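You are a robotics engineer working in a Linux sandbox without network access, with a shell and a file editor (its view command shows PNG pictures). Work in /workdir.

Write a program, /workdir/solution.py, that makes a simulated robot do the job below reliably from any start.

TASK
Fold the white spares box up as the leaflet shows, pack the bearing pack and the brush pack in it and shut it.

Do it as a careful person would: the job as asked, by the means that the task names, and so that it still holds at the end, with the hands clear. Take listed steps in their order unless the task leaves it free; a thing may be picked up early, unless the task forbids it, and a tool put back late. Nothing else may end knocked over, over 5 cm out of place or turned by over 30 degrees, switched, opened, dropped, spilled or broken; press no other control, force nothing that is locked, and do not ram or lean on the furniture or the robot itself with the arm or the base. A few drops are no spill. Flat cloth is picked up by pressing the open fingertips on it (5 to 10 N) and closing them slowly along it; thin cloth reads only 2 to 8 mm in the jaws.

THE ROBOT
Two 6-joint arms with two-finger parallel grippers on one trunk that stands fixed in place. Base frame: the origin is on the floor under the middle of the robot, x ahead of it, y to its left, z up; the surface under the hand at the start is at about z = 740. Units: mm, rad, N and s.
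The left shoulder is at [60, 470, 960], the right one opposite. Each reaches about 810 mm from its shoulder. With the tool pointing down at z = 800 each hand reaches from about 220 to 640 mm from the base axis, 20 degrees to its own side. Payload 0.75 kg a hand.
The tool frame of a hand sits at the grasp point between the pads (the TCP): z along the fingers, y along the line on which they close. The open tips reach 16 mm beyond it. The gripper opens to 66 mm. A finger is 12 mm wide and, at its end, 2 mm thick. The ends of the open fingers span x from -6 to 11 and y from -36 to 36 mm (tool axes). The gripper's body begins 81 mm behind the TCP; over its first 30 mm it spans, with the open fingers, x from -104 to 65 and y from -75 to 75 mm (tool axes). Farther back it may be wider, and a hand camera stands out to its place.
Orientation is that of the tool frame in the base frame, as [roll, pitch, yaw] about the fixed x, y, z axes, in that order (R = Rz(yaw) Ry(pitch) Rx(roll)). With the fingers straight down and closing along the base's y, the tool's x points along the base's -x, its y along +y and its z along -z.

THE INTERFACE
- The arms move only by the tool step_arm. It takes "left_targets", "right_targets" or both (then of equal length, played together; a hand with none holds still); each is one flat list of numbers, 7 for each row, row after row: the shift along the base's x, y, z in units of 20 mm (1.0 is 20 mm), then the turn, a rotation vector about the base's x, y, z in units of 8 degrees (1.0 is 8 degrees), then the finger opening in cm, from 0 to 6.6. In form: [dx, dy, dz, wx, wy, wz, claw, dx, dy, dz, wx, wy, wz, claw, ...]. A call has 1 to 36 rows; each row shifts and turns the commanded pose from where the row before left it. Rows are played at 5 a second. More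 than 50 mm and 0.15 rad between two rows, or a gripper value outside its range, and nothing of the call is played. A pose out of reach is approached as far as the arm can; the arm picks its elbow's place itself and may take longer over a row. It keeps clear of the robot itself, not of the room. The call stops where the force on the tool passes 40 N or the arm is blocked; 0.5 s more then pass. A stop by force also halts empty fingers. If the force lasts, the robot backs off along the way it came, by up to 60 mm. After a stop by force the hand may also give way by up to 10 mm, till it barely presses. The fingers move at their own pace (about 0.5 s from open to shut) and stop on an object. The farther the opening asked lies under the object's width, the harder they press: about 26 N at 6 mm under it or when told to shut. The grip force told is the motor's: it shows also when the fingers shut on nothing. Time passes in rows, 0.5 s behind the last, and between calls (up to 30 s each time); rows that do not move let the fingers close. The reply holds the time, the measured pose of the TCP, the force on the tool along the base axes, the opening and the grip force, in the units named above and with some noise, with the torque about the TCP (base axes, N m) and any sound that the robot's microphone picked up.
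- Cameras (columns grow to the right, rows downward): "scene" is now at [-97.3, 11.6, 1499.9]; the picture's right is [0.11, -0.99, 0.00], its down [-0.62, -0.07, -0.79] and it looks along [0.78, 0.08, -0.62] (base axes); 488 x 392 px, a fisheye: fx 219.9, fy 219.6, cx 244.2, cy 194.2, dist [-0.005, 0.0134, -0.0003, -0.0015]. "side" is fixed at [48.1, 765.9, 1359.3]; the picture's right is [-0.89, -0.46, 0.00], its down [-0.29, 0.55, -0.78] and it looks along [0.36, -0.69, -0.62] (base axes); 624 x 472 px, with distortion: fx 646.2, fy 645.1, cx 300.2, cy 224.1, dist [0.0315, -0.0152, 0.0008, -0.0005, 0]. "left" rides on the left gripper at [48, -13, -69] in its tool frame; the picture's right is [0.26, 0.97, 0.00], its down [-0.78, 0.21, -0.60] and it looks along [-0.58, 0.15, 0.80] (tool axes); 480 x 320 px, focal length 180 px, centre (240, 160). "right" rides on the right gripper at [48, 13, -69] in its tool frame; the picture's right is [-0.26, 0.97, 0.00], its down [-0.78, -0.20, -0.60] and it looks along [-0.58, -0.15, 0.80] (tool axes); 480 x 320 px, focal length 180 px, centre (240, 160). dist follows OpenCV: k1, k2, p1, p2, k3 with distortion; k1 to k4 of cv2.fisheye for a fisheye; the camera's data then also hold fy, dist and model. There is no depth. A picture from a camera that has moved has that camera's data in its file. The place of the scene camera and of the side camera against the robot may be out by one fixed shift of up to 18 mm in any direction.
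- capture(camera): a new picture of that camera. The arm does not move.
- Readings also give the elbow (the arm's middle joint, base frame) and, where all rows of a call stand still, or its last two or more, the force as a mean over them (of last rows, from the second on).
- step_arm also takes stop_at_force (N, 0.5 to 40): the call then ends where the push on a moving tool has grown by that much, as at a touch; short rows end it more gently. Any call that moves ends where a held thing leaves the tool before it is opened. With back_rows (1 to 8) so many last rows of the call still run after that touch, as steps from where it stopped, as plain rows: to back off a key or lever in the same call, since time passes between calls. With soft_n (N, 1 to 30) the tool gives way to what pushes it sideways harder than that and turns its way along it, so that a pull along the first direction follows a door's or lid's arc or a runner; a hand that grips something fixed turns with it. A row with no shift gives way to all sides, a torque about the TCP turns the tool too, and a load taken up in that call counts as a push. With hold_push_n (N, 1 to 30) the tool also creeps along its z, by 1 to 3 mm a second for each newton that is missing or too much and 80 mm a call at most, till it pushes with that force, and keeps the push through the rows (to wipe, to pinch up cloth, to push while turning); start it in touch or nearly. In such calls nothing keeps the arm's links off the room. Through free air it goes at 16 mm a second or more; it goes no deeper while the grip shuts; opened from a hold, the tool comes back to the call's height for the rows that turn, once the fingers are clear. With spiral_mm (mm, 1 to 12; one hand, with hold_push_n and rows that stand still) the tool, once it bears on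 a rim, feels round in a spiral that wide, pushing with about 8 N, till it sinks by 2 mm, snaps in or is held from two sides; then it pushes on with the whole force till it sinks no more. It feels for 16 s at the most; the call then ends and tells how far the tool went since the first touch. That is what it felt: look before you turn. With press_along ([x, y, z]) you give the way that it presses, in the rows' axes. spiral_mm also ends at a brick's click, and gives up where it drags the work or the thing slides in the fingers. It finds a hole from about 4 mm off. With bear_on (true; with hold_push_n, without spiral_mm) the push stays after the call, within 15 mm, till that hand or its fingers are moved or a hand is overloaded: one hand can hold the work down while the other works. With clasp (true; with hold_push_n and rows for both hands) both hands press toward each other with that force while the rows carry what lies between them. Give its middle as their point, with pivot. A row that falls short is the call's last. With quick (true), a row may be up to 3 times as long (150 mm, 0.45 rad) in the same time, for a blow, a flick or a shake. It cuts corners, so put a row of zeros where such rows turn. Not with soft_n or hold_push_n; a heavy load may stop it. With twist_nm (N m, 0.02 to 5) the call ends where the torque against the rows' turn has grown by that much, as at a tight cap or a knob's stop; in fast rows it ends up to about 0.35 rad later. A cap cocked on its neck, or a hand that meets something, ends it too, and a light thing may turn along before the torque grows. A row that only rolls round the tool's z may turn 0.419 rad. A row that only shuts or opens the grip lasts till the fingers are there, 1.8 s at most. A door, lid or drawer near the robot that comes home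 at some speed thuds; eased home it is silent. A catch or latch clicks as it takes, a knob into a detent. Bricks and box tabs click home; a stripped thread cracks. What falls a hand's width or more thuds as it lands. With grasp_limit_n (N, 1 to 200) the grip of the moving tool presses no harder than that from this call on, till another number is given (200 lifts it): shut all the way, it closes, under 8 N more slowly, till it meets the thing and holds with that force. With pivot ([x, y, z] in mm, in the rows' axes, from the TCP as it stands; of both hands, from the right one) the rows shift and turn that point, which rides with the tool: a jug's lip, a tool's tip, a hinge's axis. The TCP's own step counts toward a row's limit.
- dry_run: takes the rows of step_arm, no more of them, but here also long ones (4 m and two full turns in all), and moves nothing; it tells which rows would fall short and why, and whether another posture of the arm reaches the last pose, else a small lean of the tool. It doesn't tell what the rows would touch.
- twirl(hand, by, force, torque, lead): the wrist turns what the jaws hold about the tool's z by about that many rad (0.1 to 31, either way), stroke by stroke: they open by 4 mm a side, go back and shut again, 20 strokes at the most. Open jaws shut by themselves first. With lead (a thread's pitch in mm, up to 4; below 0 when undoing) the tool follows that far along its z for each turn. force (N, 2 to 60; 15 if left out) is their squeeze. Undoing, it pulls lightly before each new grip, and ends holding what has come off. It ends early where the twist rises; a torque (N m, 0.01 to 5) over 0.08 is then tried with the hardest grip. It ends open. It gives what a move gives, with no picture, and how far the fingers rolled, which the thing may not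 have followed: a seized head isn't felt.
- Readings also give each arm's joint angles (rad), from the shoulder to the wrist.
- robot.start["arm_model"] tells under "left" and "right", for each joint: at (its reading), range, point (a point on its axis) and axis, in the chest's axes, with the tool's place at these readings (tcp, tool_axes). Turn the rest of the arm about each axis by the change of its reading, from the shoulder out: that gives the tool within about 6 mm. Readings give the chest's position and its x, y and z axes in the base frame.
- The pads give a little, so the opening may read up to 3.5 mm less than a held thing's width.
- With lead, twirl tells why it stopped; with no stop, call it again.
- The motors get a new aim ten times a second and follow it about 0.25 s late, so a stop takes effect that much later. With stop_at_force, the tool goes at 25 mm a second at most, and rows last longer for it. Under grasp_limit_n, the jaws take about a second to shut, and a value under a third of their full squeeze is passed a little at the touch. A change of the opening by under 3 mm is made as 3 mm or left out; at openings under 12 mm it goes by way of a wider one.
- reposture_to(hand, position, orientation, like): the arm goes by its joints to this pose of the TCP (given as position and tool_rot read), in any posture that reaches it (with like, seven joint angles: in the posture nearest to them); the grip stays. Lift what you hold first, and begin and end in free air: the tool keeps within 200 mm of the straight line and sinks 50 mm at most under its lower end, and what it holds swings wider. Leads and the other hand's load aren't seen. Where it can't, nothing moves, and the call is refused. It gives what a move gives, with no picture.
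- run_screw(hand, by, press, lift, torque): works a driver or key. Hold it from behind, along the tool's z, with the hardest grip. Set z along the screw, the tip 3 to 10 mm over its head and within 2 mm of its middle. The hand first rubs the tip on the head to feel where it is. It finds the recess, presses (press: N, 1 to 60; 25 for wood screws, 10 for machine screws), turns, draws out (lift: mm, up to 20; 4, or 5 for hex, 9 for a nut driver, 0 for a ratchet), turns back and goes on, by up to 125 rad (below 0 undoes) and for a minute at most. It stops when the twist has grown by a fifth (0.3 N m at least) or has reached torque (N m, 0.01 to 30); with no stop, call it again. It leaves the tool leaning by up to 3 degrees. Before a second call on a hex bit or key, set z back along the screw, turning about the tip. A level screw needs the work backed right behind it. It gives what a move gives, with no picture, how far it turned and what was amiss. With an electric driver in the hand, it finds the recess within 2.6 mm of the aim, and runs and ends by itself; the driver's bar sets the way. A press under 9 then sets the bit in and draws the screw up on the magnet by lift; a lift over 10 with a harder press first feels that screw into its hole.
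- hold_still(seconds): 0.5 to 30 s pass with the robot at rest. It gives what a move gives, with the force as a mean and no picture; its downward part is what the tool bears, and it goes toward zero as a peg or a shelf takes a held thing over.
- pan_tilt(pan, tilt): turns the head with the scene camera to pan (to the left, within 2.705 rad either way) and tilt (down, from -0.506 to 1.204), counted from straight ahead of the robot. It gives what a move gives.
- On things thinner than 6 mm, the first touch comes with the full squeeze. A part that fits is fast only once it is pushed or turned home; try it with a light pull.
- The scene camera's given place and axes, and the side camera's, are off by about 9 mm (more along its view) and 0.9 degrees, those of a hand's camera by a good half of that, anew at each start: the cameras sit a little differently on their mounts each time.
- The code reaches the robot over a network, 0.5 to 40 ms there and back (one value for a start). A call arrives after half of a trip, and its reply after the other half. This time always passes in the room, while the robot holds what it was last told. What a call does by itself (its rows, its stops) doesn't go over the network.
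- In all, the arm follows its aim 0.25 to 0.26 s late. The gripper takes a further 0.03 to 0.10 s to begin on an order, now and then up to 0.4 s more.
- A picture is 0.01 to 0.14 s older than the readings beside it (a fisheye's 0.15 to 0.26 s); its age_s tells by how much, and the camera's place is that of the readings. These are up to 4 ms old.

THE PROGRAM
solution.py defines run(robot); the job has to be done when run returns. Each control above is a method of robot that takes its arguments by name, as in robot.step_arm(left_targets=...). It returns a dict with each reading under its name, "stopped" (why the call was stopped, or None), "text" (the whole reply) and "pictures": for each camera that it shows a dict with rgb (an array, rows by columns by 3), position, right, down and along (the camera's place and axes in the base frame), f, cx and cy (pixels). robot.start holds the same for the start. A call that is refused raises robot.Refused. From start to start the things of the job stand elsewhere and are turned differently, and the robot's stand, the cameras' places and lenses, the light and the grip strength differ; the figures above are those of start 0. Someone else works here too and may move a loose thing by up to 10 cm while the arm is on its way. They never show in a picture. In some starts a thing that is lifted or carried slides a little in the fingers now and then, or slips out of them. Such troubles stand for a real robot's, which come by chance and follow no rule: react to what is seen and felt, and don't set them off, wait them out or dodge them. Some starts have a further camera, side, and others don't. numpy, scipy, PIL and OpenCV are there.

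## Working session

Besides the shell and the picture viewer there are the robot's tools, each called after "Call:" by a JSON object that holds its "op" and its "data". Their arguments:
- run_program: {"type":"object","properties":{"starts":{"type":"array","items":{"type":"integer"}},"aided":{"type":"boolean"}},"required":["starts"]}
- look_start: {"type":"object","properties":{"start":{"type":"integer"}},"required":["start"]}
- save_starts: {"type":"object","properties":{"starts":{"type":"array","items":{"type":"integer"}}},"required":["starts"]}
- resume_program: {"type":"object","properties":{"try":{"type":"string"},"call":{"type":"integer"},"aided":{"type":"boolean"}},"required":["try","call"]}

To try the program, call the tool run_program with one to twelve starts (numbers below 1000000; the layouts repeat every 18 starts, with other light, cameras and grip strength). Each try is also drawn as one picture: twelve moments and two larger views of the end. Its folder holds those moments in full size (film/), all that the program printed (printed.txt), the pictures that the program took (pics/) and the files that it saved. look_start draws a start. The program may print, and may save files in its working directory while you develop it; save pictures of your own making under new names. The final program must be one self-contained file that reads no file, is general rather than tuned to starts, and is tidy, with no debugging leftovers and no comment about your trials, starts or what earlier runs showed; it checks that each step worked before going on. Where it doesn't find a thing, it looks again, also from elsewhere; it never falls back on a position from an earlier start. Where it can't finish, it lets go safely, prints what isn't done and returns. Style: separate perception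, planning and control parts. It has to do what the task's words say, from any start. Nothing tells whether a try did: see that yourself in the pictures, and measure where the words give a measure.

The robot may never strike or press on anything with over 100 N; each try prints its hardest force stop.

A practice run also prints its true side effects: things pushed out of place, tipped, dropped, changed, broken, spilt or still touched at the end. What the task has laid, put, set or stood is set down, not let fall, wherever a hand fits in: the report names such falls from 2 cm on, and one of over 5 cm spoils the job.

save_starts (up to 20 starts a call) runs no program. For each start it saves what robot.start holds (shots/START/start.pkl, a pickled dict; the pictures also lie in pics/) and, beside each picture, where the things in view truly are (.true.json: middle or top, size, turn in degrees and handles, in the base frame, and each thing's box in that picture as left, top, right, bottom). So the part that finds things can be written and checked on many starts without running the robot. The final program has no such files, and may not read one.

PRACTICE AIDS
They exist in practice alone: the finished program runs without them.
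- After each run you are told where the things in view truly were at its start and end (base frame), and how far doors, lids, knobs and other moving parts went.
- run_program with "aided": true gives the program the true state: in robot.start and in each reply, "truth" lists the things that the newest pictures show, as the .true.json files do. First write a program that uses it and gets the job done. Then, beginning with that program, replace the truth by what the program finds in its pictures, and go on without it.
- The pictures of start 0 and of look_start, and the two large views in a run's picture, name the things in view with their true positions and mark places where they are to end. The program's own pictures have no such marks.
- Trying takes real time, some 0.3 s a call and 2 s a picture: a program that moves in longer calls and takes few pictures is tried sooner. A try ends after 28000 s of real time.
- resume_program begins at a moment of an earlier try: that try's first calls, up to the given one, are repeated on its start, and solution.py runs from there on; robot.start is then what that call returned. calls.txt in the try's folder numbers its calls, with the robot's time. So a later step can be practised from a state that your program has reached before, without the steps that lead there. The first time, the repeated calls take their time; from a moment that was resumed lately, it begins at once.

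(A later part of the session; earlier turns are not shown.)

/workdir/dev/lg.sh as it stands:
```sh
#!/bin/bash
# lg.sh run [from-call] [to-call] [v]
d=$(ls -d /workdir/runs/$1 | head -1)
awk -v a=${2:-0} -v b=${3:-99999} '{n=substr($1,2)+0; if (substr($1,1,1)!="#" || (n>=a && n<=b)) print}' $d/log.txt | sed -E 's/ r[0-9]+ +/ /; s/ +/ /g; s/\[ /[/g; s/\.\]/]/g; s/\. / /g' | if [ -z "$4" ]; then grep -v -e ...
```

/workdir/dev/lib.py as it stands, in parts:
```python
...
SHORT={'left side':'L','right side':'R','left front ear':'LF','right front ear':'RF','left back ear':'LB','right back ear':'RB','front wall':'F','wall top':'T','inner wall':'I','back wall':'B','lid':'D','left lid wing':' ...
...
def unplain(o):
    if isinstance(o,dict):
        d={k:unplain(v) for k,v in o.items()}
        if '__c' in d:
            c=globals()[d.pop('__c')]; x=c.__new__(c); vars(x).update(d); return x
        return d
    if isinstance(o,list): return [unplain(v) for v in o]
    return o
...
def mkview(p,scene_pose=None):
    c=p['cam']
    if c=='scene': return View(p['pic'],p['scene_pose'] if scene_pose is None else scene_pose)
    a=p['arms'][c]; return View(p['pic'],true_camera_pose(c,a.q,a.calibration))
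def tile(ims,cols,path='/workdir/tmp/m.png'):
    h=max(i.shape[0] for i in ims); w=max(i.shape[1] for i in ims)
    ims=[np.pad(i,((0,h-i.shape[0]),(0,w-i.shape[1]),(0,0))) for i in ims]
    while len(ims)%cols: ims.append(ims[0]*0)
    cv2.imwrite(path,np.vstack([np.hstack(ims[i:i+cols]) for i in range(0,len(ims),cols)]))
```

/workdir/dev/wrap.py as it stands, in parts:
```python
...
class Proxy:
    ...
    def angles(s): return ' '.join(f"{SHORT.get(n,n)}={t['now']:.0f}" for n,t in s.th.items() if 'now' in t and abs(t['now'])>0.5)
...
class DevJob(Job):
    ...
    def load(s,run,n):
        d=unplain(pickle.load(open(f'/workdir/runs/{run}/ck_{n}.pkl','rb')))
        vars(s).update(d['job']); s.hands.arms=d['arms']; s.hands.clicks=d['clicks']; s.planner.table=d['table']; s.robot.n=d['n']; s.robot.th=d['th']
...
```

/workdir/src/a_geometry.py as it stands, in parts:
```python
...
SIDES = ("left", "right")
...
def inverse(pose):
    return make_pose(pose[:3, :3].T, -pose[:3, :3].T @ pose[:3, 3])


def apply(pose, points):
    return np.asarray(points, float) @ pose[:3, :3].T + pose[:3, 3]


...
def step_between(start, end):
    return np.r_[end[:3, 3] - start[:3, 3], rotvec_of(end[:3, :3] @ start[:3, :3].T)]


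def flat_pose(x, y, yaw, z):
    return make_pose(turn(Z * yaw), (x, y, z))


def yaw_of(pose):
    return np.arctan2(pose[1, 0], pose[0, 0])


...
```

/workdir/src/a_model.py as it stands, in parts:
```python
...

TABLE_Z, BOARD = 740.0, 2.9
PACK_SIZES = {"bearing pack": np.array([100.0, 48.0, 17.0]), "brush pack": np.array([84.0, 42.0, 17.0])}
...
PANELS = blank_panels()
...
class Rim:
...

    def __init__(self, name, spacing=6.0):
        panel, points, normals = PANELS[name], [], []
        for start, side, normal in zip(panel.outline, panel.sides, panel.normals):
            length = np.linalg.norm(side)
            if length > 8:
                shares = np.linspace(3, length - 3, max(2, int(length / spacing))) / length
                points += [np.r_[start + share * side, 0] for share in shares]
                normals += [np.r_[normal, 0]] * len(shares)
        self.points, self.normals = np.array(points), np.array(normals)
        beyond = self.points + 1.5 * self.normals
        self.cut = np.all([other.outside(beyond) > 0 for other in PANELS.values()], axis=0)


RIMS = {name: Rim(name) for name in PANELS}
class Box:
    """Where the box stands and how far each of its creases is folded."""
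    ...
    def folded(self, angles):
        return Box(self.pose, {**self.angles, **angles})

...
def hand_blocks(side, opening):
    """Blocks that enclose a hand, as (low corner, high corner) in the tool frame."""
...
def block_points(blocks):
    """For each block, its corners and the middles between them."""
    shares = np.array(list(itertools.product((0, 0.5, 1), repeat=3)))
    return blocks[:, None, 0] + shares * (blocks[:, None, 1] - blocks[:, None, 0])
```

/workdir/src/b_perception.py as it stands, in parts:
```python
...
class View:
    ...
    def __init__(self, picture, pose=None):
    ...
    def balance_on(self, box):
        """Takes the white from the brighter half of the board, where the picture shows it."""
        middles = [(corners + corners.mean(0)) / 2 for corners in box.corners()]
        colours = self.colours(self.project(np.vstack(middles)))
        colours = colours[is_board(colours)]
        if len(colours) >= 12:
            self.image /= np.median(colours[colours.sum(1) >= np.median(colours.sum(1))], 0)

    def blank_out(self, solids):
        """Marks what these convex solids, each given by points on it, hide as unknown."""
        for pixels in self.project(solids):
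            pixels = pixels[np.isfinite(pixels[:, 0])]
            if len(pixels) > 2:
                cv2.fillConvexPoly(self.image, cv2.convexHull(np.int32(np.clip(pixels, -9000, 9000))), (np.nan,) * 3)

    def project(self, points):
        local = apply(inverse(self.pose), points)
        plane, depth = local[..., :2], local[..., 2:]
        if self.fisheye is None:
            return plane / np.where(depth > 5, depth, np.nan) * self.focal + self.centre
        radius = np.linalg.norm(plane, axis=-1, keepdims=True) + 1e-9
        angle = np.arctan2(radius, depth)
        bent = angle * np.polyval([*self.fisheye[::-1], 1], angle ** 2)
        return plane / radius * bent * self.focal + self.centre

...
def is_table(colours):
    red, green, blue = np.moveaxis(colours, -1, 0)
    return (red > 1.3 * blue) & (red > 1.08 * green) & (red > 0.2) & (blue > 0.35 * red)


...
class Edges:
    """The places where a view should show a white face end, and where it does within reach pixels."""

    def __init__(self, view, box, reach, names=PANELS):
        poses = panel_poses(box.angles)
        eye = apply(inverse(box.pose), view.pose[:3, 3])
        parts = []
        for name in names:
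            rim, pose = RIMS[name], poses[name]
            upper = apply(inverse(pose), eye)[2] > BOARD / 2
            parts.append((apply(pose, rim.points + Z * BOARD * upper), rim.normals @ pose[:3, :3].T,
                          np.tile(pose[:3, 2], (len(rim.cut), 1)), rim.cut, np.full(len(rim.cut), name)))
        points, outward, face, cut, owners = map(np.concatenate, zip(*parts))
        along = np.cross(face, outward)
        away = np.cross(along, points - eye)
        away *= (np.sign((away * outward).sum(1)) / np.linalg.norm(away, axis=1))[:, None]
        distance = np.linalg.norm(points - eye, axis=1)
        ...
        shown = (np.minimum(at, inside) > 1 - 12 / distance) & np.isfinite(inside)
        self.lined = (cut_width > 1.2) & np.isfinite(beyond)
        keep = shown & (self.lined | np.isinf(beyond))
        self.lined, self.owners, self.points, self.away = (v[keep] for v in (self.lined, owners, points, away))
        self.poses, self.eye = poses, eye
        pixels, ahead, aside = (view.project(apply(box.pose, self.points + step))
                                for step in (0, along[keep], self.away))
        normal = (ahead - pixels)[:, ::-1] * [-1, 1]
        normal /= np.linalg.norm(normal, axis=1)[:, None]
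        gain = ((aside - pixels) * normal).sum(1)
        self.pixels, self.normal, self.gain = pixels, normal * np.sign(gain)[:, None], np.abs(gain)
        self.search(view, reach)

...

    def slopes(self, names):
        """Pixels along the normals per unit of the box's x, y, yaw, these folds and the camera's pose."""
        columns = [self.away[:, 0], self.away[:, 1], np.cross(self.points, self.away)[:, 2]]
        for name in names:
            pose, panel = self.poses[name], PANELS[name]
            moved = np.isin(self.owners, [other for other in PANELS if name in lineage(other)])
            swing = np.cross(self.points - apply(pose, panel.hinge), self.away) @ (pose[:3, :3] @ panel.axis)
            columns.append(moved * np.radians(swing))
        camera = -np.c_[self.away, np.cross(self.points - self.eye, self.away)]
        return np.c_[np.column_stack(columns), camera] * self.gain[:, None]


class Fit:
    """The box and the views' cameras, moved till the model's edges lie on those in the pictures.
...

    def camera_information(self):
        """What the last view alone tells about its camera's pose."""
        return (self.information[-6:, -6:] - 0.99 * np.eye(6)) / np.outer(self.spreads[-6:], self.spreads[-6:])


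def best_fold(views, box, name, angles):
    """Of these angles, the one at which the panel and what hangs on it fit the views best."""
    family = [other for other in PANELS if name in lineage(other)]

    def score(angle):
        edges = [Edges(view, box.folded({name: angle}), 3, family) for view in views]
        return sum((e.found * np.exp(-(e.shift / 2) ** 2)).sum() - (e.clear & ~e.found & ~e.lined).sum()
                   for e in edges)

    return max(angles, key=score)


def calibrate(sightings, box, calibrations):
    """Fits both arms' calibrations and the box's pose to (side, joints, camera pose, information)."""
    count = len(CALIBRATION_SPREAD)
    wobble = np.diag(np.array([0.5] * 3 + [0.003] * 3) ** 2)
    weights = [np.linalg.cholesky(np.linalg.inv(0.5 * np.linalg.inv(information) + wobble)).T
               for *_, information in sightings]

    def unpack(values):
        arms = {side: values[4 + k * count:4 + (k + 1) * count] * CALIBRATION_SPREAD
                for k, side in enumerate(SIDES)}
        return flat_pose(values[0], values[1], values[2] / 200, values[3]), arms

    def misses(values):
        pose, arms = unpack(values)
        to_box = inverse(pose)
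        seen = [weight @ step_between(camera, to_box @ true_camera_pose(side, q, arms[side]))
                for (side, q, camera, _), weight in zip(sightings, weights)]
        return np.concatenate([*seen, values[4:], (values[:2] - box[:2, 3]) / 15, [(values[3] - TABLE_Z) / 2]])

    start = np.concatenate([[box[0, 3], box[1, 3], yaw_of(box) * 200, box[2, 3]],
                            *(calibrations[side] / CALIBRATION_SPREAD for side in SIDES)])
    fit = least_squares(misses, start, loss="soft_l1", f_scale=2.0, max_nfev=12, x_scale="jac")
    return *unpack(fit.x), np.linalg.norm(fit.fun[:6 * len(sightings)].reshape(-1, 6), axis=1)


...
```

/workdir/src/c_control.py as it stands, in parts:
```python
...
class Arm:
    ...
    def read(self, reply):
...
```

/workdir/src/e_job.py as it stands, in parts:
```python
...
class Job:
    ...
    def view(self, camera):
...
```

```bash
cd /workdir && cat >> dev/lib.py <<'E'
def rundir(run): return glob.glob(f'/workdir/runs/{run}')[0]
def pics(run): return unplain(pickle.load(open(rundir(run)+'/pics.pkl','rb')))
def pic(run,n): return next(p for p in pics(run) if p['n']==n)
def jobview(p):
    v=mkview(p); v.balance_on(p['box'])
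    for side in SIDES:
        a=p['arms'][side]; b=hand_blocks(side,a.width); v.blank_out(apply(a.pose,block_points(b[5:] if side==p['cam'] else b)))
    return v
def trueangles(p): return {n:t['now'] for n,t in p['truth'].items() if 'now' in t}
def raw(p,sc=2,g=0.8):
    im=p['pic']['rgb'][...,::-1]; im=np.clip(255*(im/max(np.percentile(im,99.5),1))**g,0,255).astype(np.uint8)
    return cv2.resize(im,None,fx=sc,fy=sc,interpolation=cv2.INTER_CUBIC)
def drawedges(im,e,sc=2):
    for p,a,o,l in zip(e.pixels,e.agreeing,e.opposing,e.lined):
        if np.isfinite(p).all(): cv2.circle(im,tuple(np.int32((p+.5)*sc)),2,((255,255,0) if l else (0,255,0)) if a else (0,0,255) if o else (255,0,255),-1)
    return im
E
cat > tmp/t4.py <<'E'
import sys; sys.path.insert(0,'/workdir/dev')
from lib import *
p=pic('044_start12',256); v=jobview(p); print(p['cam'],trueangles(p))
b=Box(p['box'].pose,trueangles(p)); f=Fit([v],b,6,{},0.3)
tile([raw(p,3)[:600,300:1140],drawedges(raw(p,3),f.edges[0],3)[:600,300:1140]],2)
E
python tmp/t4.py; dev/lg.sh 044_start12 38 56 v;  dev/lg.sh 044_start12 89 150 v | grep -v -e fit -e '>>'
```

```text
right {'left front ear': 88.9, 'left side': 86.1, 'left back ear': -10.0, 'back wall': -0.0, 'inner wall': 18.0, 'wall top': 0.9, 'left lid wing': 0.0, 'front wall': 0.0, 'lid': 0.0, 'right side': 85.7, 'right back ear': -10.8, 'right front ear': -10.8, 'lid flap': 0.0, 'right lid wing': 0.1}
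#38 t60 >> locate_pack brush pack cpu0.0 -> (315.2,-84.5,740.0,-10.9) (420.7,135.3,739.2,26.9) err [-3.4 0 -0.8 0.3] 
#38 t60 -- carry_pack brush pack 35
#39 t63 free r tip[-190.5 -150.1 136.6] lag[2.9 -1.7 -4.1] F[-5 -1 -1] w65.9 | 
#41 t64 free r tip[-192.7 -145.6 39.1] lag[-1.1 1.3 3.4] F[0 -1 1] w65.9 | 
#42 t65 free r tip[-192.9 -145.4 10 ] lag[-1.3 1.5 2.2] F[1 2 1] w65.9 | 
#43 t66 TOUCH r tip[-193.6 -146.7 5.6] lag[-2 0.2 -2.2] F[2 2 2] w0.0 | 
#43 t66 FAIL in carry_pack brush pack 35 : the right hand doesn't hold what it should
#43 t66 -- let_go 
#44 t67 TOUCH r tip[-193.8 -147 5.3] lag[-2.3 -0 -2.5] F[1 1 2] w0.0 | 
#45 t68 free r tip[-198.7 -150.7 92.8] lag[-4.7 -3.7 -12.5] F[-1 -1 -2] w0.0 | 
#46 t71 free r tip[-350.7 -424.5 239.8] lag[-1.2 -1.5 -5 ] F[4 -1 2] w0.0 | 
#47 t71 >> locate_pack bearing pack cpu0.0 -> (319.8,-239.7,740.0,-20.0) (420.7,135.3,739.2,26.9) err [-3.4 0 -0.8 0.3] 
#48 t71 >> locate_pack brush pack cpu0.0 -> (247.3,-27.1,740.0,-16.8) (420.7,135.3,739.2,26.9) err [-3.4 0 -0.8 0.3] 
#48 t71 -- carry_pack brush pack 35
#49 t75 free r tip[-229.3 -68.4 139.3] lag[-1.2 -1.9 -1.4] F[-6 -5 -0] w65.9 | 
#51 t76 free r tip[-233.3 -60.9 37.6] lag[-1.1 -0.8 1.8] F[1 1 2] w65.9 | 
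#52 t77 free r tip[-234.5 -60.5 5.1] lag[-2.2 -0.4 -2.7] F[-0 -0 2] w65.9 | 
#53 t78 TOUCH r tip[-234.3 -60.1 3.3] lag[-2 -0.1 -4.5] F[-2 -1 3] w40.9 | 
#54 t80 !! stopped in row 2 (right hand): the held thing left the tool; the commanded pose is now the measured one
#54 t80 free r tip[-230.6 -59.3 44.1] lag[0 0 0] F[0 -0 0] w0.0 | STOPPED
#54 t80 FAIL in carry_pack brush pack 35 : a move was stopped
#54 t80 -- let_go 
#55 t81 !! stopped in row 1 (right hand): the held thing left the tool; the commanded pose is now the measured one
#55 t81 TOUCH r tip[-230.5 -59.5 44.1] lag[0 0 0] F[1 -1 1] w0.0 | STOPPED
#56 t82 free r tip[-222.4 -68.9 138.5] lag[-2.4 -1 -4.7] F[-0 -1 -4] w0.0 | 
#89 t131 free l tip[-108.1 57.2 80.5] lag[-0.1 -0.8 -2.6] F[-1 5 1] w65.9 | 
#91 t132 free l tip[-108.7 57.2 20.9] lag[-0.7 -0.8 -2.2] F[2 -1 2] w65.9 | 
#92 t133 free l tip[-108.5 58.2 8.5] lag[-0.6 0.2 -1.7] F[1 -1 2] w65.9 | 
#93 t134 TOUCH l tip[-108.8 59 4 ] lag[-0.8 1 0.9] F[-0 -0 28] w65.7 | 
#94 t135 TOUCH l tip[-109.3 59 3.8] lag[-3.4 1 0.6] F[-5 6 27] w64.2 | 
#95 t138 TOUCH l tip[-96.2 59.3 24.6] lag[-0.1 1.3 0.5] F[-4 3 22] w54.0 | 
#97 t144 TOUCH l tip[-109.4 59.4 5.7] lag[-1.4 1.4 1.2] F[1 -6 5] w65.7 | 
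#98 t145 free l tip[-108.6 58.2 97.9] lag[-0.6 0.2 3.4] F[0 2 -2] w65.9 | 
#99 t148 free l tip[12.7 290.3 245 ] lag[0.4 -1.1 0.3] F[2 -3 0] w65.9 | 
#100 t151 free r tip[-162.1 -54.8 186.5] lag[-0.1 -1.6 -0.3] F[-4 -4 -1] w65.5 | 
#101 t151 -- work 
#102 t155 free r tip[-349.7 -420.7 248.3] lag[-0.8 4 3.5] F[5 -0 2] w65.5 | 
#103 t157 free l tip[-106.5 57.6 83.1] lag[1.5 -0.4 0 ] F[0 4 0] w65.9 | 
#105 t158 free l tip[-107.1 60.3 23.8] lag[0.8 2.3 0.7] F[1 -0 2] w65.9 | 
#106 t159 free l tip[-108.1 59.6 10.6] lag[-0.1 1.6 0.5] F[1 -1 2] w65.9 | 
#107 t161 !! stopped in row 4 (left hand): the force on the tool passed its limit at 40 N (the readings are from after the stop); the commanded pose is now the measured one
#107 t161 TOUCH l tip[-108.3 61 4.4] lag[0 0 0] F[-0 2 4] w65.9 | STOPPED
#107 t161 FAIL in work : a move was stopped
#107 t161 -- let_go 
#108 t162 TOUCH l tip[-108.3 60.9 4.4] lag[-0 -0.1 0 ] F[-0 2 2] w65.9 | 
#109 t163 free l tip[-111.5 62.4 104.4] lag[-1.1 1.9 0 ] F[0 1 -3] w65.9 | 
#110 t166 free l tip[11.8 289 240.5] lag[-0.4 -2.4 -4.3] F[3 -3 2] w65.9 | 
#111 t169 free r tip[-161.2 -61.9 174.9] lag[0.4 -3.6 -5.7] F[-5 -2 0] w65.5 | 
#112 t169 -- work 
#113 t173 free r tip[-348.8 -421.1 246.8] lag[0.7 4.9 2.1] F[5 -1 1] w65.5 | 
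#114 t176 free l tip[-105.5 59.7 82 ] lag[2.5 1.7 -1.1] F[-1 5 1] w65.9 | 
#116 t177 free l tip[-108.1 61 21.8] lag[-0.1 3 -1.4] F[1 -1 1] w65.9 | 
#117 t177 free l tip[-108.8 61.1 8.9] lag[-0.8 3.1 -1.2] F[1 1 2] w65.9 | 
#118 t179 TOUCH l tip[-108.4 58.5 4.2] lag[-0.4 0.5 1.1] F[1 -0 28] w65.5 | 
#119 t180 TOUCH l tip[-110.6 58.4 3.9] lag[-4.7 0.4 0.7] F[-6 8 29] w60.2 | 
#120 t183 TOUCH l tip[-96.9 58.5 25.3] lag[-3.2 0.5 -0.7] F[-4 7 23] w52.1 | 
#122 t189 TOUCH l tip[-112.7 57.5 5.5] lag[-4.7 -0.5 1 ] F[-3 -4 12] w65.4 | 
#123 t190 free l tip[-108.8 54.9 96.3] lag[-0.8 -3.1 1.8] F[-0 1 -2] w65.9 | 
#124 t193 free l tip[11.3 287.9 244.9] lag[-1.1 -2.6 0.1] F[3 -3 2] w65.9 | 
#125 t196 free r tip[-162.2 -55.6 189.2] lag[-0.6 -1.8 2.3] F[-4 -3 -0] w65.5 | 
#126 t196 -- work 
#127 t200 free r tip[-344 -421.1 241.5] lag[2.5 4.1 -3.3] F[4 -1 1] w65.5 | 
#128 t202 free l tip[-106.1 60.3 82.9] lag[1.8 2.3 -0.2] F[-1 4 0] w65.9 | 
#130 t204 free l tip[-107.8 59.6 23.1] lag[0.2 1.6 0 ] F[0 -2 1] w65.9 | 
#131 t204 free l tip[-108.7 61 8.8] lag[-0.7 3 -1.3] F[-1 -0 3] w65.9 | 
#132 t206 TOUCH l tip[-109 59.7 4.2] lag[-1 1.7 1.1] F[1 7 28] w65.7 | 
#133 t207 TOUCH l tip[-109.5 59.7 4.1] lag[-3.5 1.7 0.9] F[-5 10 28] w61.4 | 
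#134 t210 TOUCH l tip[-94.5 58.1 28.2] lag[-2 0.1 1.3] F[-5 9 26] w54.7 | L=58 
#136 t217 TOUCH l tip[-110.7 56.6 5.7] lag[-2.7 -1.4 1.2] F[-2 -2 12] w65.5 | L=30 
#137 t218 free l tip[-108.8 52.8 95.2] lag[-0.8 -5.2 0.7] F[-1 1 -3] w65.9 | 
#138 t221 free l tip[14.1 290.8 246.4] lag[0.4 -0.9 1.6] F[3 -2 1] w65.9 | 
#139 t224 free r tip[-160.6 -56.2 186.2] lag[0.8 -2.2 -0.6] F[-4 -3 -0] w65.5 | 
#140 t224 -- work 
#141 t226 CHECKPOINT clear_packs call 141
#142 t229 free r tip[-350.7 -417.8 244.8] lag[0.3 1.7 0.1] F[4 -1 2] w65.5 | 
#144 t229 -- shift_box 
#145 t232 free l tip[0.6 42 82.8] lag[0.6 2 -1.7] F[-2 4 1] w65.9 | 
#147 t233 free l tip[-1.5 41.3 20.1] lag[-1.5 1.3 -0.4] F[1 -2 2] w65.9 | 
#148 t234 free l tip[-1.8 41.2 8.6] lag[-1.8 1.2 -0.9] F[-1 2 2] w65.9 | 
#149 t235 TOUCH l tip[-1.2 42.1 5.2] lag[-1.2 2.1 0.7] F[-3 4 25] w65.9 | L=30 
#150 t237 !! stopped in row 10 (left hand): the force on the tool passed its limit at 40 N (the readings are from after the stop); the commanded pose is now the measured one
#150 t237 TOUCH l tip[-13.3 -11.5 6.3] lag[0 0 0] F[2 -4 6] w65.9 | L=30 F=1 STOPPED
#150 t237 FAIL in shift_box : a move was stopped
#150 t237 FAIL in work : a move was stopped
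#150 t237 -- let_go 
```

View /workdir/tmp/m.png

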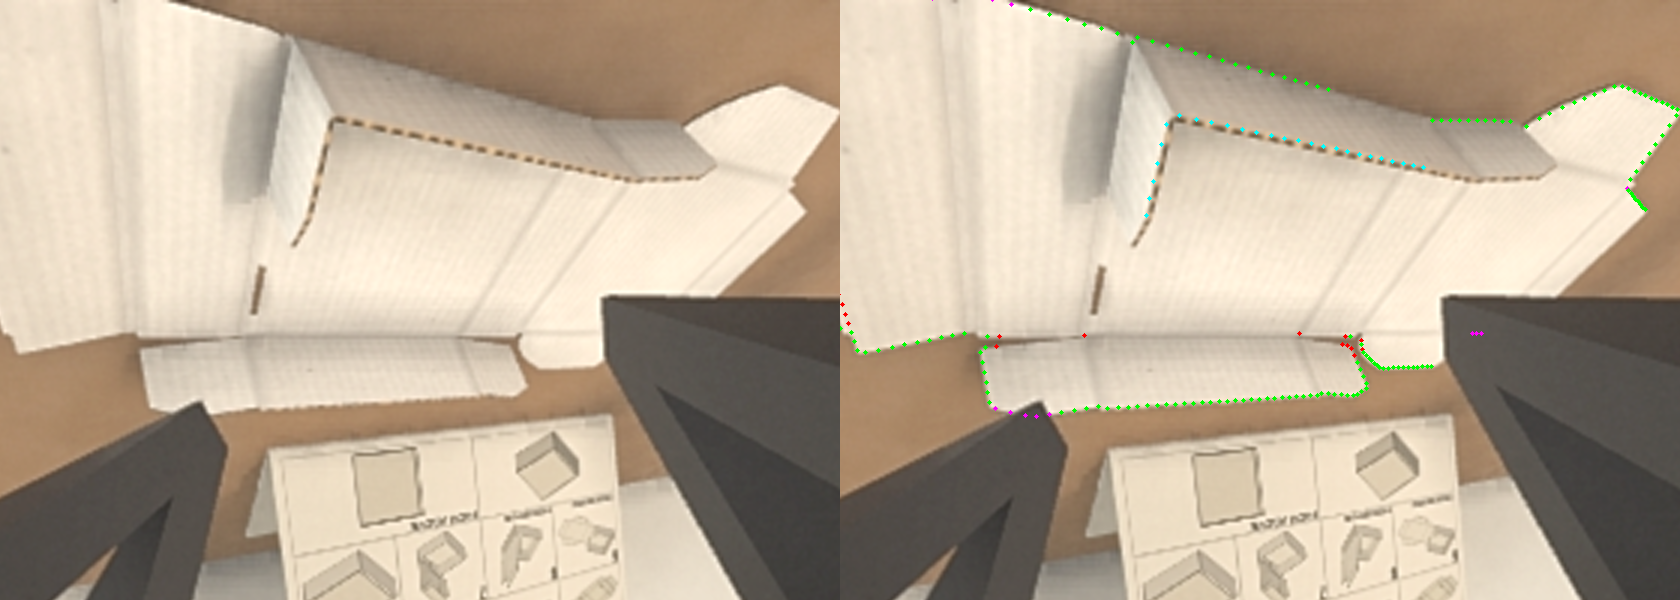

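```bash
cd /workdir && for s in 0 7 3; do echo == $s; dev/lg.sh 044_start$s 0 999 v | awk '/-- lift/{p=1} p&&/TOUCH|!!|FAIL/{print} p&&/>> look/{print substr($0,1,110); p=0}' | cut -c1-120; done; dev/lg.sh 044_start3 | grep -e '!!' -e FAIL | head -5; grep -h -A4 'press:' runs/02[0-9]_start7/log.txt | cut -c1-150 | head -24
```

```text
== 0
#71 t99 TOUCH l tip[-109.7 58.5 0.9] lag[-1.8 0.5 -2.2] F[-1 0 26] w65.5 | 
#72 t100 TOUCH l tip[-107.3 58.6 1.2] lag[-1.3 0.6 -2 ] F[-8 4 23] w60.5 | 
#73 t103 TOUCH l tip[-98 57.7 22.9] lag[-1.9 -0.3 -1.3] F[-12 4 23] w54.6 | L=49 
#75 t109 TOUCH l tip[-109.7 57.9 2.6] lag[-1.7 -0.1 -1.9] F[2 -3 9] w65.5 | L=24 
#78 t112 >> look cpu0.3 (426.1,118.3,741.5,-10.0) err [-3.9 0.3 1.5 -0.1] L=24/24
#105 t165 TOUCH l tip[108.2 58.1 1.7] lag[0.3 0.1 -1.4] F[-10 5 22] w65.8 | L=85 LB=-7 LF=-7 
#106 t166 TOUCH l tip[106.5 58 2.1] lag[0.6 -0 -1.1] F[13 -4 11] w60.5 | L=85 LB=-7 LF=-7 
#107 t169 TOUCH l tip[94.7 59 21.4] lag[-1.4 1 -2.7] F[6 -3 10] w51.4 | L=85 LB=-7 LF=-7 R=14 
#109 t175 TOUCH l tip[107.6 57.8 3 ] lag[-0.4 -0.2 -1.5] F[-6 3 20] w65.5 | L=84 LB=-7 LF=-7 R=14 
#113 t183 >> look cpu0.3 (425.0,117.5,741.5,-10.5) err [-4 -1.1 1.5 -0.1] L=84/84 LF=0/-7 LB=0/-7 R=14/14
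#153 t257 TOUCH l tip[-81.9 -0.4 29.6] lag[-0.4 -0.4 -0.4] F[-4 2 1] w1.8 | L=90 LB=-7 LF=-7 R=83 RB=-1 RF=-1 
#154 t262 TOUCH l tip[-75.5 -221.6 32.6] lag[1.1 0.4 1.6] F[-6 9 0] w1.8 | L=89 LB=-7 LF=-7 R=83 RB=-1 RF=-1 
#155 t263 TOUCH l tip[-75.3 -222.9 32.6] lag[1.3 -0.9 2.6] F[-3 4 1] w33.9 | L=85 LB=-7 LF=-7 R=83 RB=-1 RF=-1 
#159 t271 >> look cpu0.2 (401.5,-28.5,741.5,0.3) err [-4.7 -0.1 1.5 -0.2] L=85/85 LF=0/-7 LB=0/-7 R=83/83
== 7
#74 t103 TOUCH l tip[-108.3 60.6 3.7] lag[-0.4 2.6 0.6] F[-4 11 28] w66.1 | 
#75 t105 TOUCH l tip[-107.4 59.8 3.5] lag[-1.4 1.8 0.3] F[-7 10 19] w60.8 | 
#76 t108 TOUCH l tip[-95.3 57 24.7] lag[0.8 -1 0.5] F[-9 8 22] w56.0 | L=49 
#78 t114 TOUCH l tip[-107.5 55.9 5.1] lag[0.5 -2.1 0.6] F[-1 -5 13] w65.2 | L=24 
#82 t121 >> look cpu0.3 (480.2,81.7,738.8,13.2) err [1.2 2.5 -1.2 0.4] L=24/24
#119 t183 TOUCH l tip[-0.4 41.2 4.4] lag[-0.4 1.2 -0.1] F[1 -0 30] w65.2 | LF=-8 LB=-8 L=85 
#120 t186 TOUCH l tip[-77.6 62.1 5.1] lag[0.1 1.2 0.6] F[10 -6 14] w65.0 | LF=-8 LB=-8 L=84 
#124 t194 >> look cpu0.2 (402.5,83.7,738.8,11.3) err [1.3 2.3 -1.2 0.4] L=83/84 LF=0/-8 LB=0/-8
#170 t284 TOUCH l tip[-81.7 -0.8 30.4] lag[-0.2 -0.8 0.4] F[-4 5 1] w1.7 | LF=-8 LB=-8 L=89 RF=-5 RB=-5 R=84 
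#171 t286 TOUCH l tip[-114.6 -87.5 32.1] lag[-1.2 -0.1 1.1] F[-2 9 1] w1.7 | LF=-8 LB=-8 L=89 RF=-5 RB=-4 R=84 
#172 t288 TOUCH l tip[-114.3 -89.1 31.1] lag[-0.8 -1.7 1.1] F[-3 10 1] w33.9 | LF=-8 LB=-8 L=85 RF=-5 RB=-4 R=84 
#176 t296 >> look cpu0.2 (399.1,-24.6,738.8,0.3) err [1.3 2.8 -1.2 0.1] L=85/85 LF=0/-8 LB=0/-8 R=85/84 RF=0/-
== 3
#72 t99 TOUCH l tip[-110.2 59 0.7] lag[-2.2 1 -2.4] F[2 -1 25] w66.1 | 
#73 t100 TOUCH l tip[-107.6 58.9 0.8] lag[-1.6 0.9 -2.4] F[-4 4 19] w59.3 | 
#74 t103 TOUCH l tip[-97.4 57.8 23 ] lag[-1.3 -0.2 -1.2] F[-5 2 19] w54.7 | L=49 
#76 t109 TOUCH l tip[-111 57.8 2.1] lag[-3 -0.2 -2.4] F[1 -3 9] w65.7 | L=24 
#79 t113 >> look cpu0.2 (431.4,101.5,741.4,-6.7) err [2.4 2.3 1.4 1.1] L=24/24
#109 t165 TOUCH l tip[-1 41.8 2.5] lag[-1 1.8 -2 ] F[-8 6 23] w65.4 | L=86 LF=-10 LB=-10 
#110 t166 !! stopped in row 7 (left hand): the force on the tool passed its limit at 40 N (the readings are from after t
#110 t166 TOUCH l tip[-25.1 30.9 2.6] lag[0 0 0] F[-2 0 1] w66.1 | F=1 L=85 LF=-10 LB=-10 STOPPED
#110 t166 FAIL in shift_box : a move was stopped
#110 t166 FAIL in work : a move was stopped
#111 t168 TOUCH l tip[-24.9 31.3 2.6] lag[0.2 0.4 0.1] F[-2 1 0] w66.1 | F=1 L=85 LF=-10 LB=-10 
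#115 t178 >> look cpu0.3 (406.6,92.2,741.4,-7.7) err [2.4 0.2 1.4 0.7] L=86/85 LF=0/-10 LB=0/-10
#156 t263 TOUCH l tip[-80.1 -1.3 30.2] lag[1.4 -1.3 0.2] F[-2 2 1] w1.9 | L=89 LF=-10 RF=-1 LB=-10 R=82 RB=-1 
#157 t266 TOUCH l tip[-69.2 -128.4 31.9] lag[3 1.7 0.9] F[-4 8 0] w1.9 | L=89 LF=-10 RF=-1 LB=-10 R=82 RB=-1 
#158 t267 TOUCH l tip[-69.1 -129.3 31.7] lag[3.1 0.8 1.7] F[-2 7 1] w34.2 | L=86 LF=-10 RF=-1 LB=-10 R=82 RB=-1 
#162 t275 >> look cpu0.2 (404.1,-24.6,741.4,0.3) err [4.3 1 1.4 0.8] L=86/86 LF=0/-10 LB=0/-10 R=82/82
#110 t166 !! stopped in row 7 (left hand): the force on the tool passed its limit at 40 N (the readings are from after the stop); the commanded pose is now the measured one
#110 t166 FAIL in shift_box : a move was stopped
#110 t166 FAIL in work : a move was stopped
#205 t354 FAIL in work : the right hand doesn't hold what it should
#223 t385 FAIL in work : the right hand doesn't hold what it should
#200 press: r tip[  -1.3 -169.8    2.6] lag[-1.3 -0.6 -0.5] F[ 0.6  2.1 24.2] w64.7/0N |  LF=89 LB=88 L=79 T=1 RF=89 RB=90 R=80 RW=1
#201 close: r tip[  -1.4 -168.4    2.5] lag[-1.4 -1.2 -0.7] F[-3.9 -3.4 19.5] w58.5/9N |  LF=89 LB=88 L=79 T=1 RF=89 RB=90 R=80 RW=1
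#202 roll: r tip[  -1.1 -165.4   15.6] lag[-1.1 -1.9 -0.7] F[-8.4 -9.  23.2] w57.4/6N |  LF=89 LB=88 I=14 L=79 T=14 RF=89 RB=90 R=80 RW=1
#204 back: r tip[  -0.8 -171.3    3.7] lag[-0.8 -1.4 -0.8] F[3.  5.4 8.5] w66.1/0N |  LF=89 LB=88 L=79 T=1 RF=89 RB=89 R=80 RW=1
#209 hold: l tip[ 0.9 59.4  4.5] lag[ 0.9 -0.6 -0.5] F[-3.1  2.3 21.5] w0.0/25N |  LF=89 LB=88 L=79 T=1 RF=89 RB=89 R=80 RW=1
--
#137 press: r tip[  -1.2 -169.5    2.9] lag[-1.2 -0.3 -0.2] F[-1.7 -0.9 22.8] w64.7/0N |  L=79 R=79
#138 close: r tip[  -1.3 -167.7    2.8] lag[-1.3 -0.5 -0.4] F[-8.8 -6.8 20.7] w58.5/9N |  L=79 T=1 R=79
#139 roll: r tip[   1.2 -156.5   24.6] lag[ 1.2 -0.2 -0.1] F[-9.2 -8.9 24.5] w55.4/5N |  I=42 L=79 T=12 R=79
#141 back: r tip[   1.5 -170.5    4.1] lag[ 1.5 -0.6 -0.4] F[4.6 4.3 7.1] w66.1/0N |  I=22 L=79 R=79
#147 hold: l tip[ -0.9 111.4   5.4] lag[-0.9 -0.6  0.4] F[-4.3  6.1 21.7] w0.0/26N |  I=22 L=79 R=79
--
#212 press: l tip[-81.5  43.5  27.8] lag[-0.  -1.5 -0.2] F[-1.6  1.9 17.2] w1.7/33N |  LF=89 LB=84 I=22 L=90 T=1 RF=89 RB=90 R=80 RW=1
#217 up: r tip[  3.4 -58.8  65.8] lag[ 3.4 -2.5  1.4] F[-4.2 -7.3  2.3] w64.1/1N |  LF=89 LB=84 I=23 L=90 T=1 F=84 RF=89 RB=90 R=80 RW=1
#220 r2: r tip[  -0.9 -145.5  136.5] lag[-0.9  1.8  2. ] F[ 4.7  2.5 -1.4] w63.8/0N |  LF=89 LB=84 I=23 L=90 T=1 F=47 RF=89 RB=90 R=80 RW=1
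#221 CHECKPOINT frontup call 221
#222 h: r tip[   0.8 -174.3   74.9] lag[0.8 1.5 0.2] F[-3.7 -3.4  1. ] w38.9/0N |  LF=89 LB=84 I=23 L=90 T=1 F=47 RF=89 RB=90 R=80 RW=1
--
#251 press: l tip[81.9 54.3 29.2] lag[ 0.4 -0.7  1.2] F[ 7.4 -4.1  0.7] w2.0/33N |  LF=90 LB=84 I=120 L=90 T=60 F=90 RF=90 RB=59 R=88 RW=1
#252 open: r tip[  2.  -75.9  13.9] lag[ 2.  -0.4  3.9] F[-4.4 -7.3  3.3] w12.0/5N |  LF=90 LB=84 I=122 L=88 T=53 F=90 RF=90 RB=56 R=89 RW=1
#253 shut: r tip[  1.7 -77.1  13.2] lag[1.7 0.9 3.2] F[ 4.3  8.6 -1.9] w8.1/24N |  LF=90 LB=84 I=121 L=88 T=59 F=90 RF=90 RB=57 R=89 RW=1
#254 open: r tip[  2.  -75.6  14. ] lag[ 2.  -0.1  4. ] F[-6.5 -7.9  3.8] w12.9/3N |  LF=90 LB=84 I=119 L=88 T=56 F=90 RF=90 RB=56 R=89 RW=1
#255 shut: r tip[  1.1 -77.1  13.5] lag[1.1 0.9 3.5] F[ 4.8  8.5 -1.6] w8.4/20N |  LF=90 LB=84 I=120 L=88 T=59 F=90 RF=90 RB=57 R=90 RW=1
```

```bash
cd /workdir && for s in 0 7 3 12; do echo == $s; dev/lg.sh 044_start$s 36 235 | grep -B1 -e '>> confirm' -e '>> look' | grep -v '^--' | awk '/ fit /{f=$4"/"$5} />>/{printf "%s:%s%s=%s ", $1,substr($4,1,1),($4=="confirm"?substr($5,1,1):""),f} END{print ""}'; done; cat > tmp/t4.py <<'E'
import sys; sys.path.insert(0,'/workdir/dev')
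from lib import *
P=pics(sys.argv[1]); ims=[]
for n in map(int,sys.argv[2:]):
    p=next(p for p in P if p['n']==n); v=jobview(p)
    b=Box(p['box'].pose,trueangles(p)); f=Fit([v],b,4,{k:1.5 for k,a in b.angles.items() if abs(a)>1},0.3); print(n,f.agreeing,f.opposing,step_between(b.pose,f.box.pose)*[1,1,1,57,57,57])
    im=drawedges(raw(p,1.5),f.edges[0],1.5); ims.append(im)
tile(ims,2)
E
python tmp/t4.py 044_start12 90 157 239 244
```

```text
== 0
#68:cl=117/11 #78:l=195/7 #81:cr=42/3 #86:cl=85/1 #99:l=278/32 #102:cl=77/20 #113:l=110/3 #119:cl=92/9 #126:l=217/33 #129:cr=39/2 #134:cl=45/5 #145:l=102/2 #151:cl=69/4 #159:l=169/20 #161:cr=43/4 #171:l=137/10 #175:cl=44/10 #180:cr=28/10 #192:l=192/8 #195:cl=49/6 #200:cr=33/3 #210:l=185/9 #213:cl=47/7 #218:cr=32/3 #228:l=186/9 #231:cl=49/5 
== 7
#71:cl=123/16 #82:l=156/46 #84:cr=52/6 #89:cl=76/9 #109:l=191/72 #116:cl=91/17 #124:l=200/12 #127:cl=77/12 #138:l=108/18 #140:cr=52/7 #145:cl=64/3 #162:l=84/27 #168:cl=43/10 #176:l=153/18 #178:cr=38/8 #188:l=148/15 #192:cl=49/14 #197:cr=34/4 #209:l=180/8 #212:cl=51/14 #217:cr=32/4 #227:l=180/7 #230:cl=50/13 #235:cr=34/4 
== 3
#69:cl=105/22 #79:l=242/10 #82:cr=21/1 #87:cl=65/24 #99:l=157/17 #106:cl=100/8 #115:l=97/4 #118:cl=86/9 #129:l=99/6 #131:cr=21/1 #136:cl=45/6 #148:l=116/27 #154:cl=46/43 #162:l=135/19 #164:cr=42/3 #174:l=121/4 #178:cl=52/6 #183:cr=27/3 #195:l=147/6 #198:cl=54/5 #203:cr=28/2 #213:l=162/10 #216:cl=52/6 #221:cr=29/1 #231:l=162/9 #234:cl=53/6 
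== 12
#90:cl=119/13 #101:l=159/18 #104:cl=122/14 #112:l=169/14 #115:cl=124/15 #126:l=155/18 #129:cl=123/15 #140:l=179/16 #146:cl=108/2 #155:l=183/18 #157:cr=23/2 #162:cl=87/1 #174:l=171/63 #178:cl=76/17 #189:l=81/21 #191:cr=22/2 #196:cl=62/6 #209:l=90/30 #215:cl=44/37 #223:l=136/23 #225:cr=36/5 #235:l=94/23 
90 119 13 [-0.5 -1.5  0.   0.   0.  -0.1]
157 23 2 [-0.3  1.2  0.   0.   0.   0.3]
239 53 12 [ 1.5 -7.7  0.   0.   0.  -0.1]
244 39 5 [ 4.  -1.7  0.   0.   0.   0.1]
```

View /workdir/tmp/m.png

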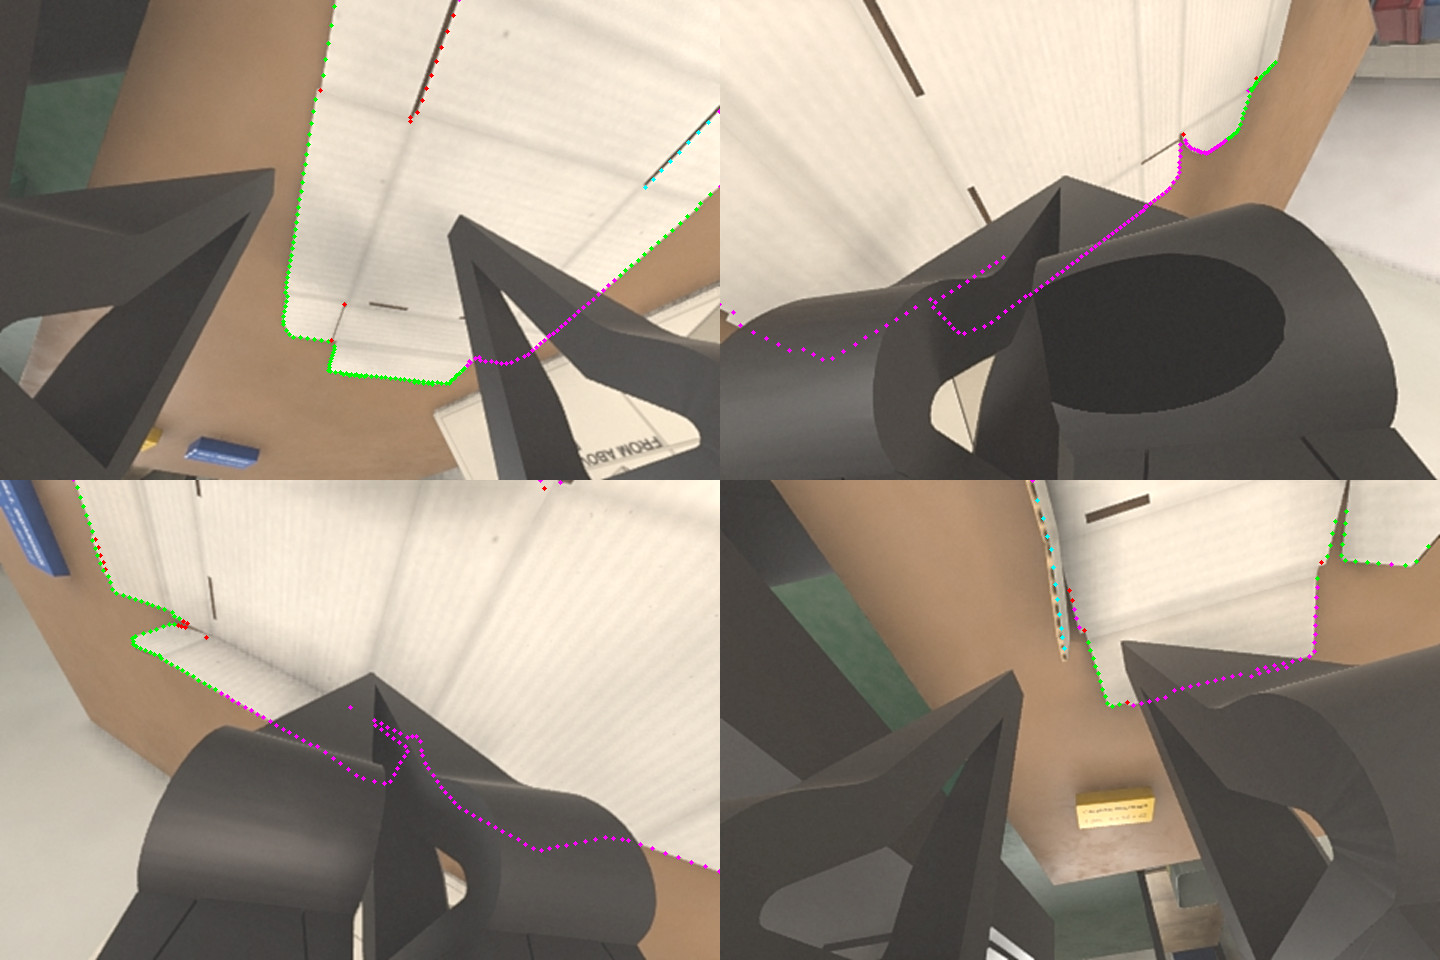

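```bash
cd /workdir && python - <<'E'
p='src/b_perception.py'; s=open(p).read()
i=s.index("    def blank_out"); j=s.index("    def project")
s=s[:i]+'''    def blank_out(self, solids):
        """Marks as unknown what is dark within these convex solids, each given by points on it."""
        hidden = np.zeros(self.image.shape[:2], np.uint8)
        for pixels in self.project(solids):
            pixels = pixels[np.isfinite(pixels[:, 0])]
            if len(pixels) > 2:
                cv2.fillConvexPoly(hidden, cv2.convexHull(np.int32(np.clip(pixels, -9000, 9000))), 1)
        hidden &= (self.image.max(2) < 0.6) & ~is_table(self.image)
        hidden = cv2.morphologyEx(hidden, cv2.MORPH_OPEN, np.ones((3, 3), np.uint8))
        self.image[cv2.dilate(hidden, np.ones((5, 5), np.uint8)) > 0] = np.nan

'''+s[j:]
i=s.index("def best_fold"); j=s.index("def calibrate")
s=s[:i]+'''def best_fold(views, box, name, angles):
    """Of these angles for one fold, the one at which the box explains the views best."""
    return max(angles, key=lambda angle: sum(Edges(view, box.folded({name: angle}), 3).evidence() for view in views))


'''+s[j:]
s=s.replace('''    def slopes(self''','''    def evidence(self):
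        """The length of picture edges that the model explains, less that of its edges that are missing."""
        length = np.minimum(self.spacing, 8)
        cells = np.int32(self.pixels[self.found] // 4) @ [1, 4096]
        explained = np.bincount(np.unique(cells, return_inverse=True)[1],
                                (length * np.exp(-(self.shift / 2) ** 2))[self.found])
        return np.minimum(explained, 8).sum() - length[self.clear & ~self.found].sum()

    def slopes(self''')
s=s.replace('''        normal /= np.linalg.norm(normal, axis=1)[:, None]
''','''        self.spacing = RIM_SPACING * np.linalg.norm(normal, axis=1)
        normal /= np.linalg.norm(normal, axis=1)[:, None]
''')
s=s.replace("def __init__(self, view, box, reach, names=PANELS):","def __init__(self, view, box, reach):").replace("        for name in names:\n            rim, pose = RIMS","        for name in PANELS:\n            rim, pose = RIMS")
s=s.replace('''    def camera_information''','''    def seen_from(self, view, camera, spot):
        """The box's level pose if the view was taken from this camera pose, true near a spot on the table."""
        tilted = camera @ inverse(view.pose) @ self.box.pose
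        local = apply(inverse(self.box.pose), spot)
        pose = flat_pose(0, 0, yaw_of(tilted), self.box.pose[2, 3])
        pose[:2, 3] = (apply(tilted, local) - apply(pose, local))[:2]
        return pose

    def camera_information''')
open(p,'w').write(s)
p='src/a_model.py'; s=open(p).read()
s=s.replace("def __init__(self, name, spacing=6.0):","def __init__(self, name):").replace("int(length / spacing)","int(length / RIM_SPACING)").replace("TABLE_Z, BOARD = 740.0, 2.9","TABLE_Z, BOARD, RIM_SPACING = 740.0, 2.9, 6.0")
open(p,'w').write(s)
E
cat > tmp/t5.py <<'E'
import sys; sys.path.insert(0,'/workdir/dev')
from lib import *
for run in sys.argv[1:]:
  for p in pics(run):
    if p['tag'].startswith('look') and p['cam']!='scene':
        v=jobview(p); ta=trueangles(p); b=Fit([v],Box(p['box'].pose,ta),12,{},0.3).box; o=''
        for n,rng in (('left side',(0,111)),('right side',(0,111)),('inner wall',(0,45)),('left front ear',(-15,111)),('right front ear',(-15,111))):
            if 'ear' in n and ta['right side']<60 or n=='inner wall' and ta['right side']<60: continue
            a=np.arange(rng[0],rng[1]+1,3.); sc=np.array([Edges(v,b.folded({n:x}),3).evidence() for x in a]); k=sc.argmax()
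            o+=f" {SHORT[n]} {a[k]:.0f}/{ta[n]:.0f} m{sc[k]-sc[abs(a-a[k])>10].max():.0f}"+(' XX' if abs(a[k]-ta[n])>7 else '')
        print(p['n'],p['cam'][0],o)
E
timeout 500 python tmp/t5.py 044_start12 044_start7
```

```text
101 r  L 0/0 m261 R 0/-0 m68
112 r  L 0/0 m227 R 0/-0 m106
126 r  L 0/0 m200 R 0/-0 m55
140 r  L 30/30 m366 R 0/-0 m68
155 r  L 30/30 m371 R 0/0 m50
174 r  L 87/86 m452 R 0/0 m95
189 r  L 87/86 m56 R 24/25 m107
209 l  L 84/86 m83 R 87/86 m120 I 0/-0 m258 LF 111/-10 m2 XX RF 6/-11 m9 XX
223 r  L 87/86 m37 R 87/86 m70 I 0/-0 m151 LF -9/-10 m66 RF -12/-11 m0
235 r  L 87/86 m156 R 87/86 m61 I 18/18 m36 LF -9/-10 m44 RF -15/-11 m0
256 r  L 87/86 m47 R 84/86 m42 I 18/18 m60 LF 90/89 m34 RF -9/-11 m11
274 r  L 87/86 m29 R 84/86 m22 I 18/18 m134 LF 90/89 m22 RF -6/-11 m11
292 r  L 87/86 m31 R 84/86 m28 I 18/18 m137 LF 90/89 m22 RF -6/-11 m9
310 r  L 87/86 m38 R 84/86 m42 I 18/18 m136 LF 90/89 m23 RF -9/-11 m4
82 r  L 24/24 m425 R 0/-0 m17
101 r  L 84/85 m383 R 3/0 m46
105 r  L 84/85 m353 R 6/0 m21
109 r  L 84/85 m184 R 0/0 m19
124 r  L 84/84 m186 R 0/0 m30
138 r  L 84/84 m69 R 15/15 m115
158 l  L 84/84 m84 R 84/84 m295 I 0/-0 m275 LF -6/-8 m20 RF -6/-5 m48
162 r  L 84/84 m96 R 84/84 m132 I 0/-0 m52 LF -15/-8 m0 RF -3/-5 m71
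176 r  L 78/85 m161 XX R 84/84 m26 I 0/-0 m125 LF -9/-8 m48 RF 0/-5 m7
188 r  L 87/85 m2 R 84/84 m13 I 18/19 m111 LF -9/-8 m82 RF -6/-5 m22
209 r  L 111/85 m12 XX R 84/84 m37 I 18/19 m116 LF 87/89 m29 RF -6/-5 m13
227 r  L 105/85 m21 XX R 84/84 m36 I 18/19 m121 LF 87/89 m26 RF -6/-4 m9
245 r  L 108/85 m8 XX R 84/84 m37 I 18/19 m114 LF 87/89 m27 RF -6/-4 m9
263 r  L 105/85 m29 XX R 84/84 m36 I 18/19 m120 LF 87/89 m26 RF -3/-4 m14
```

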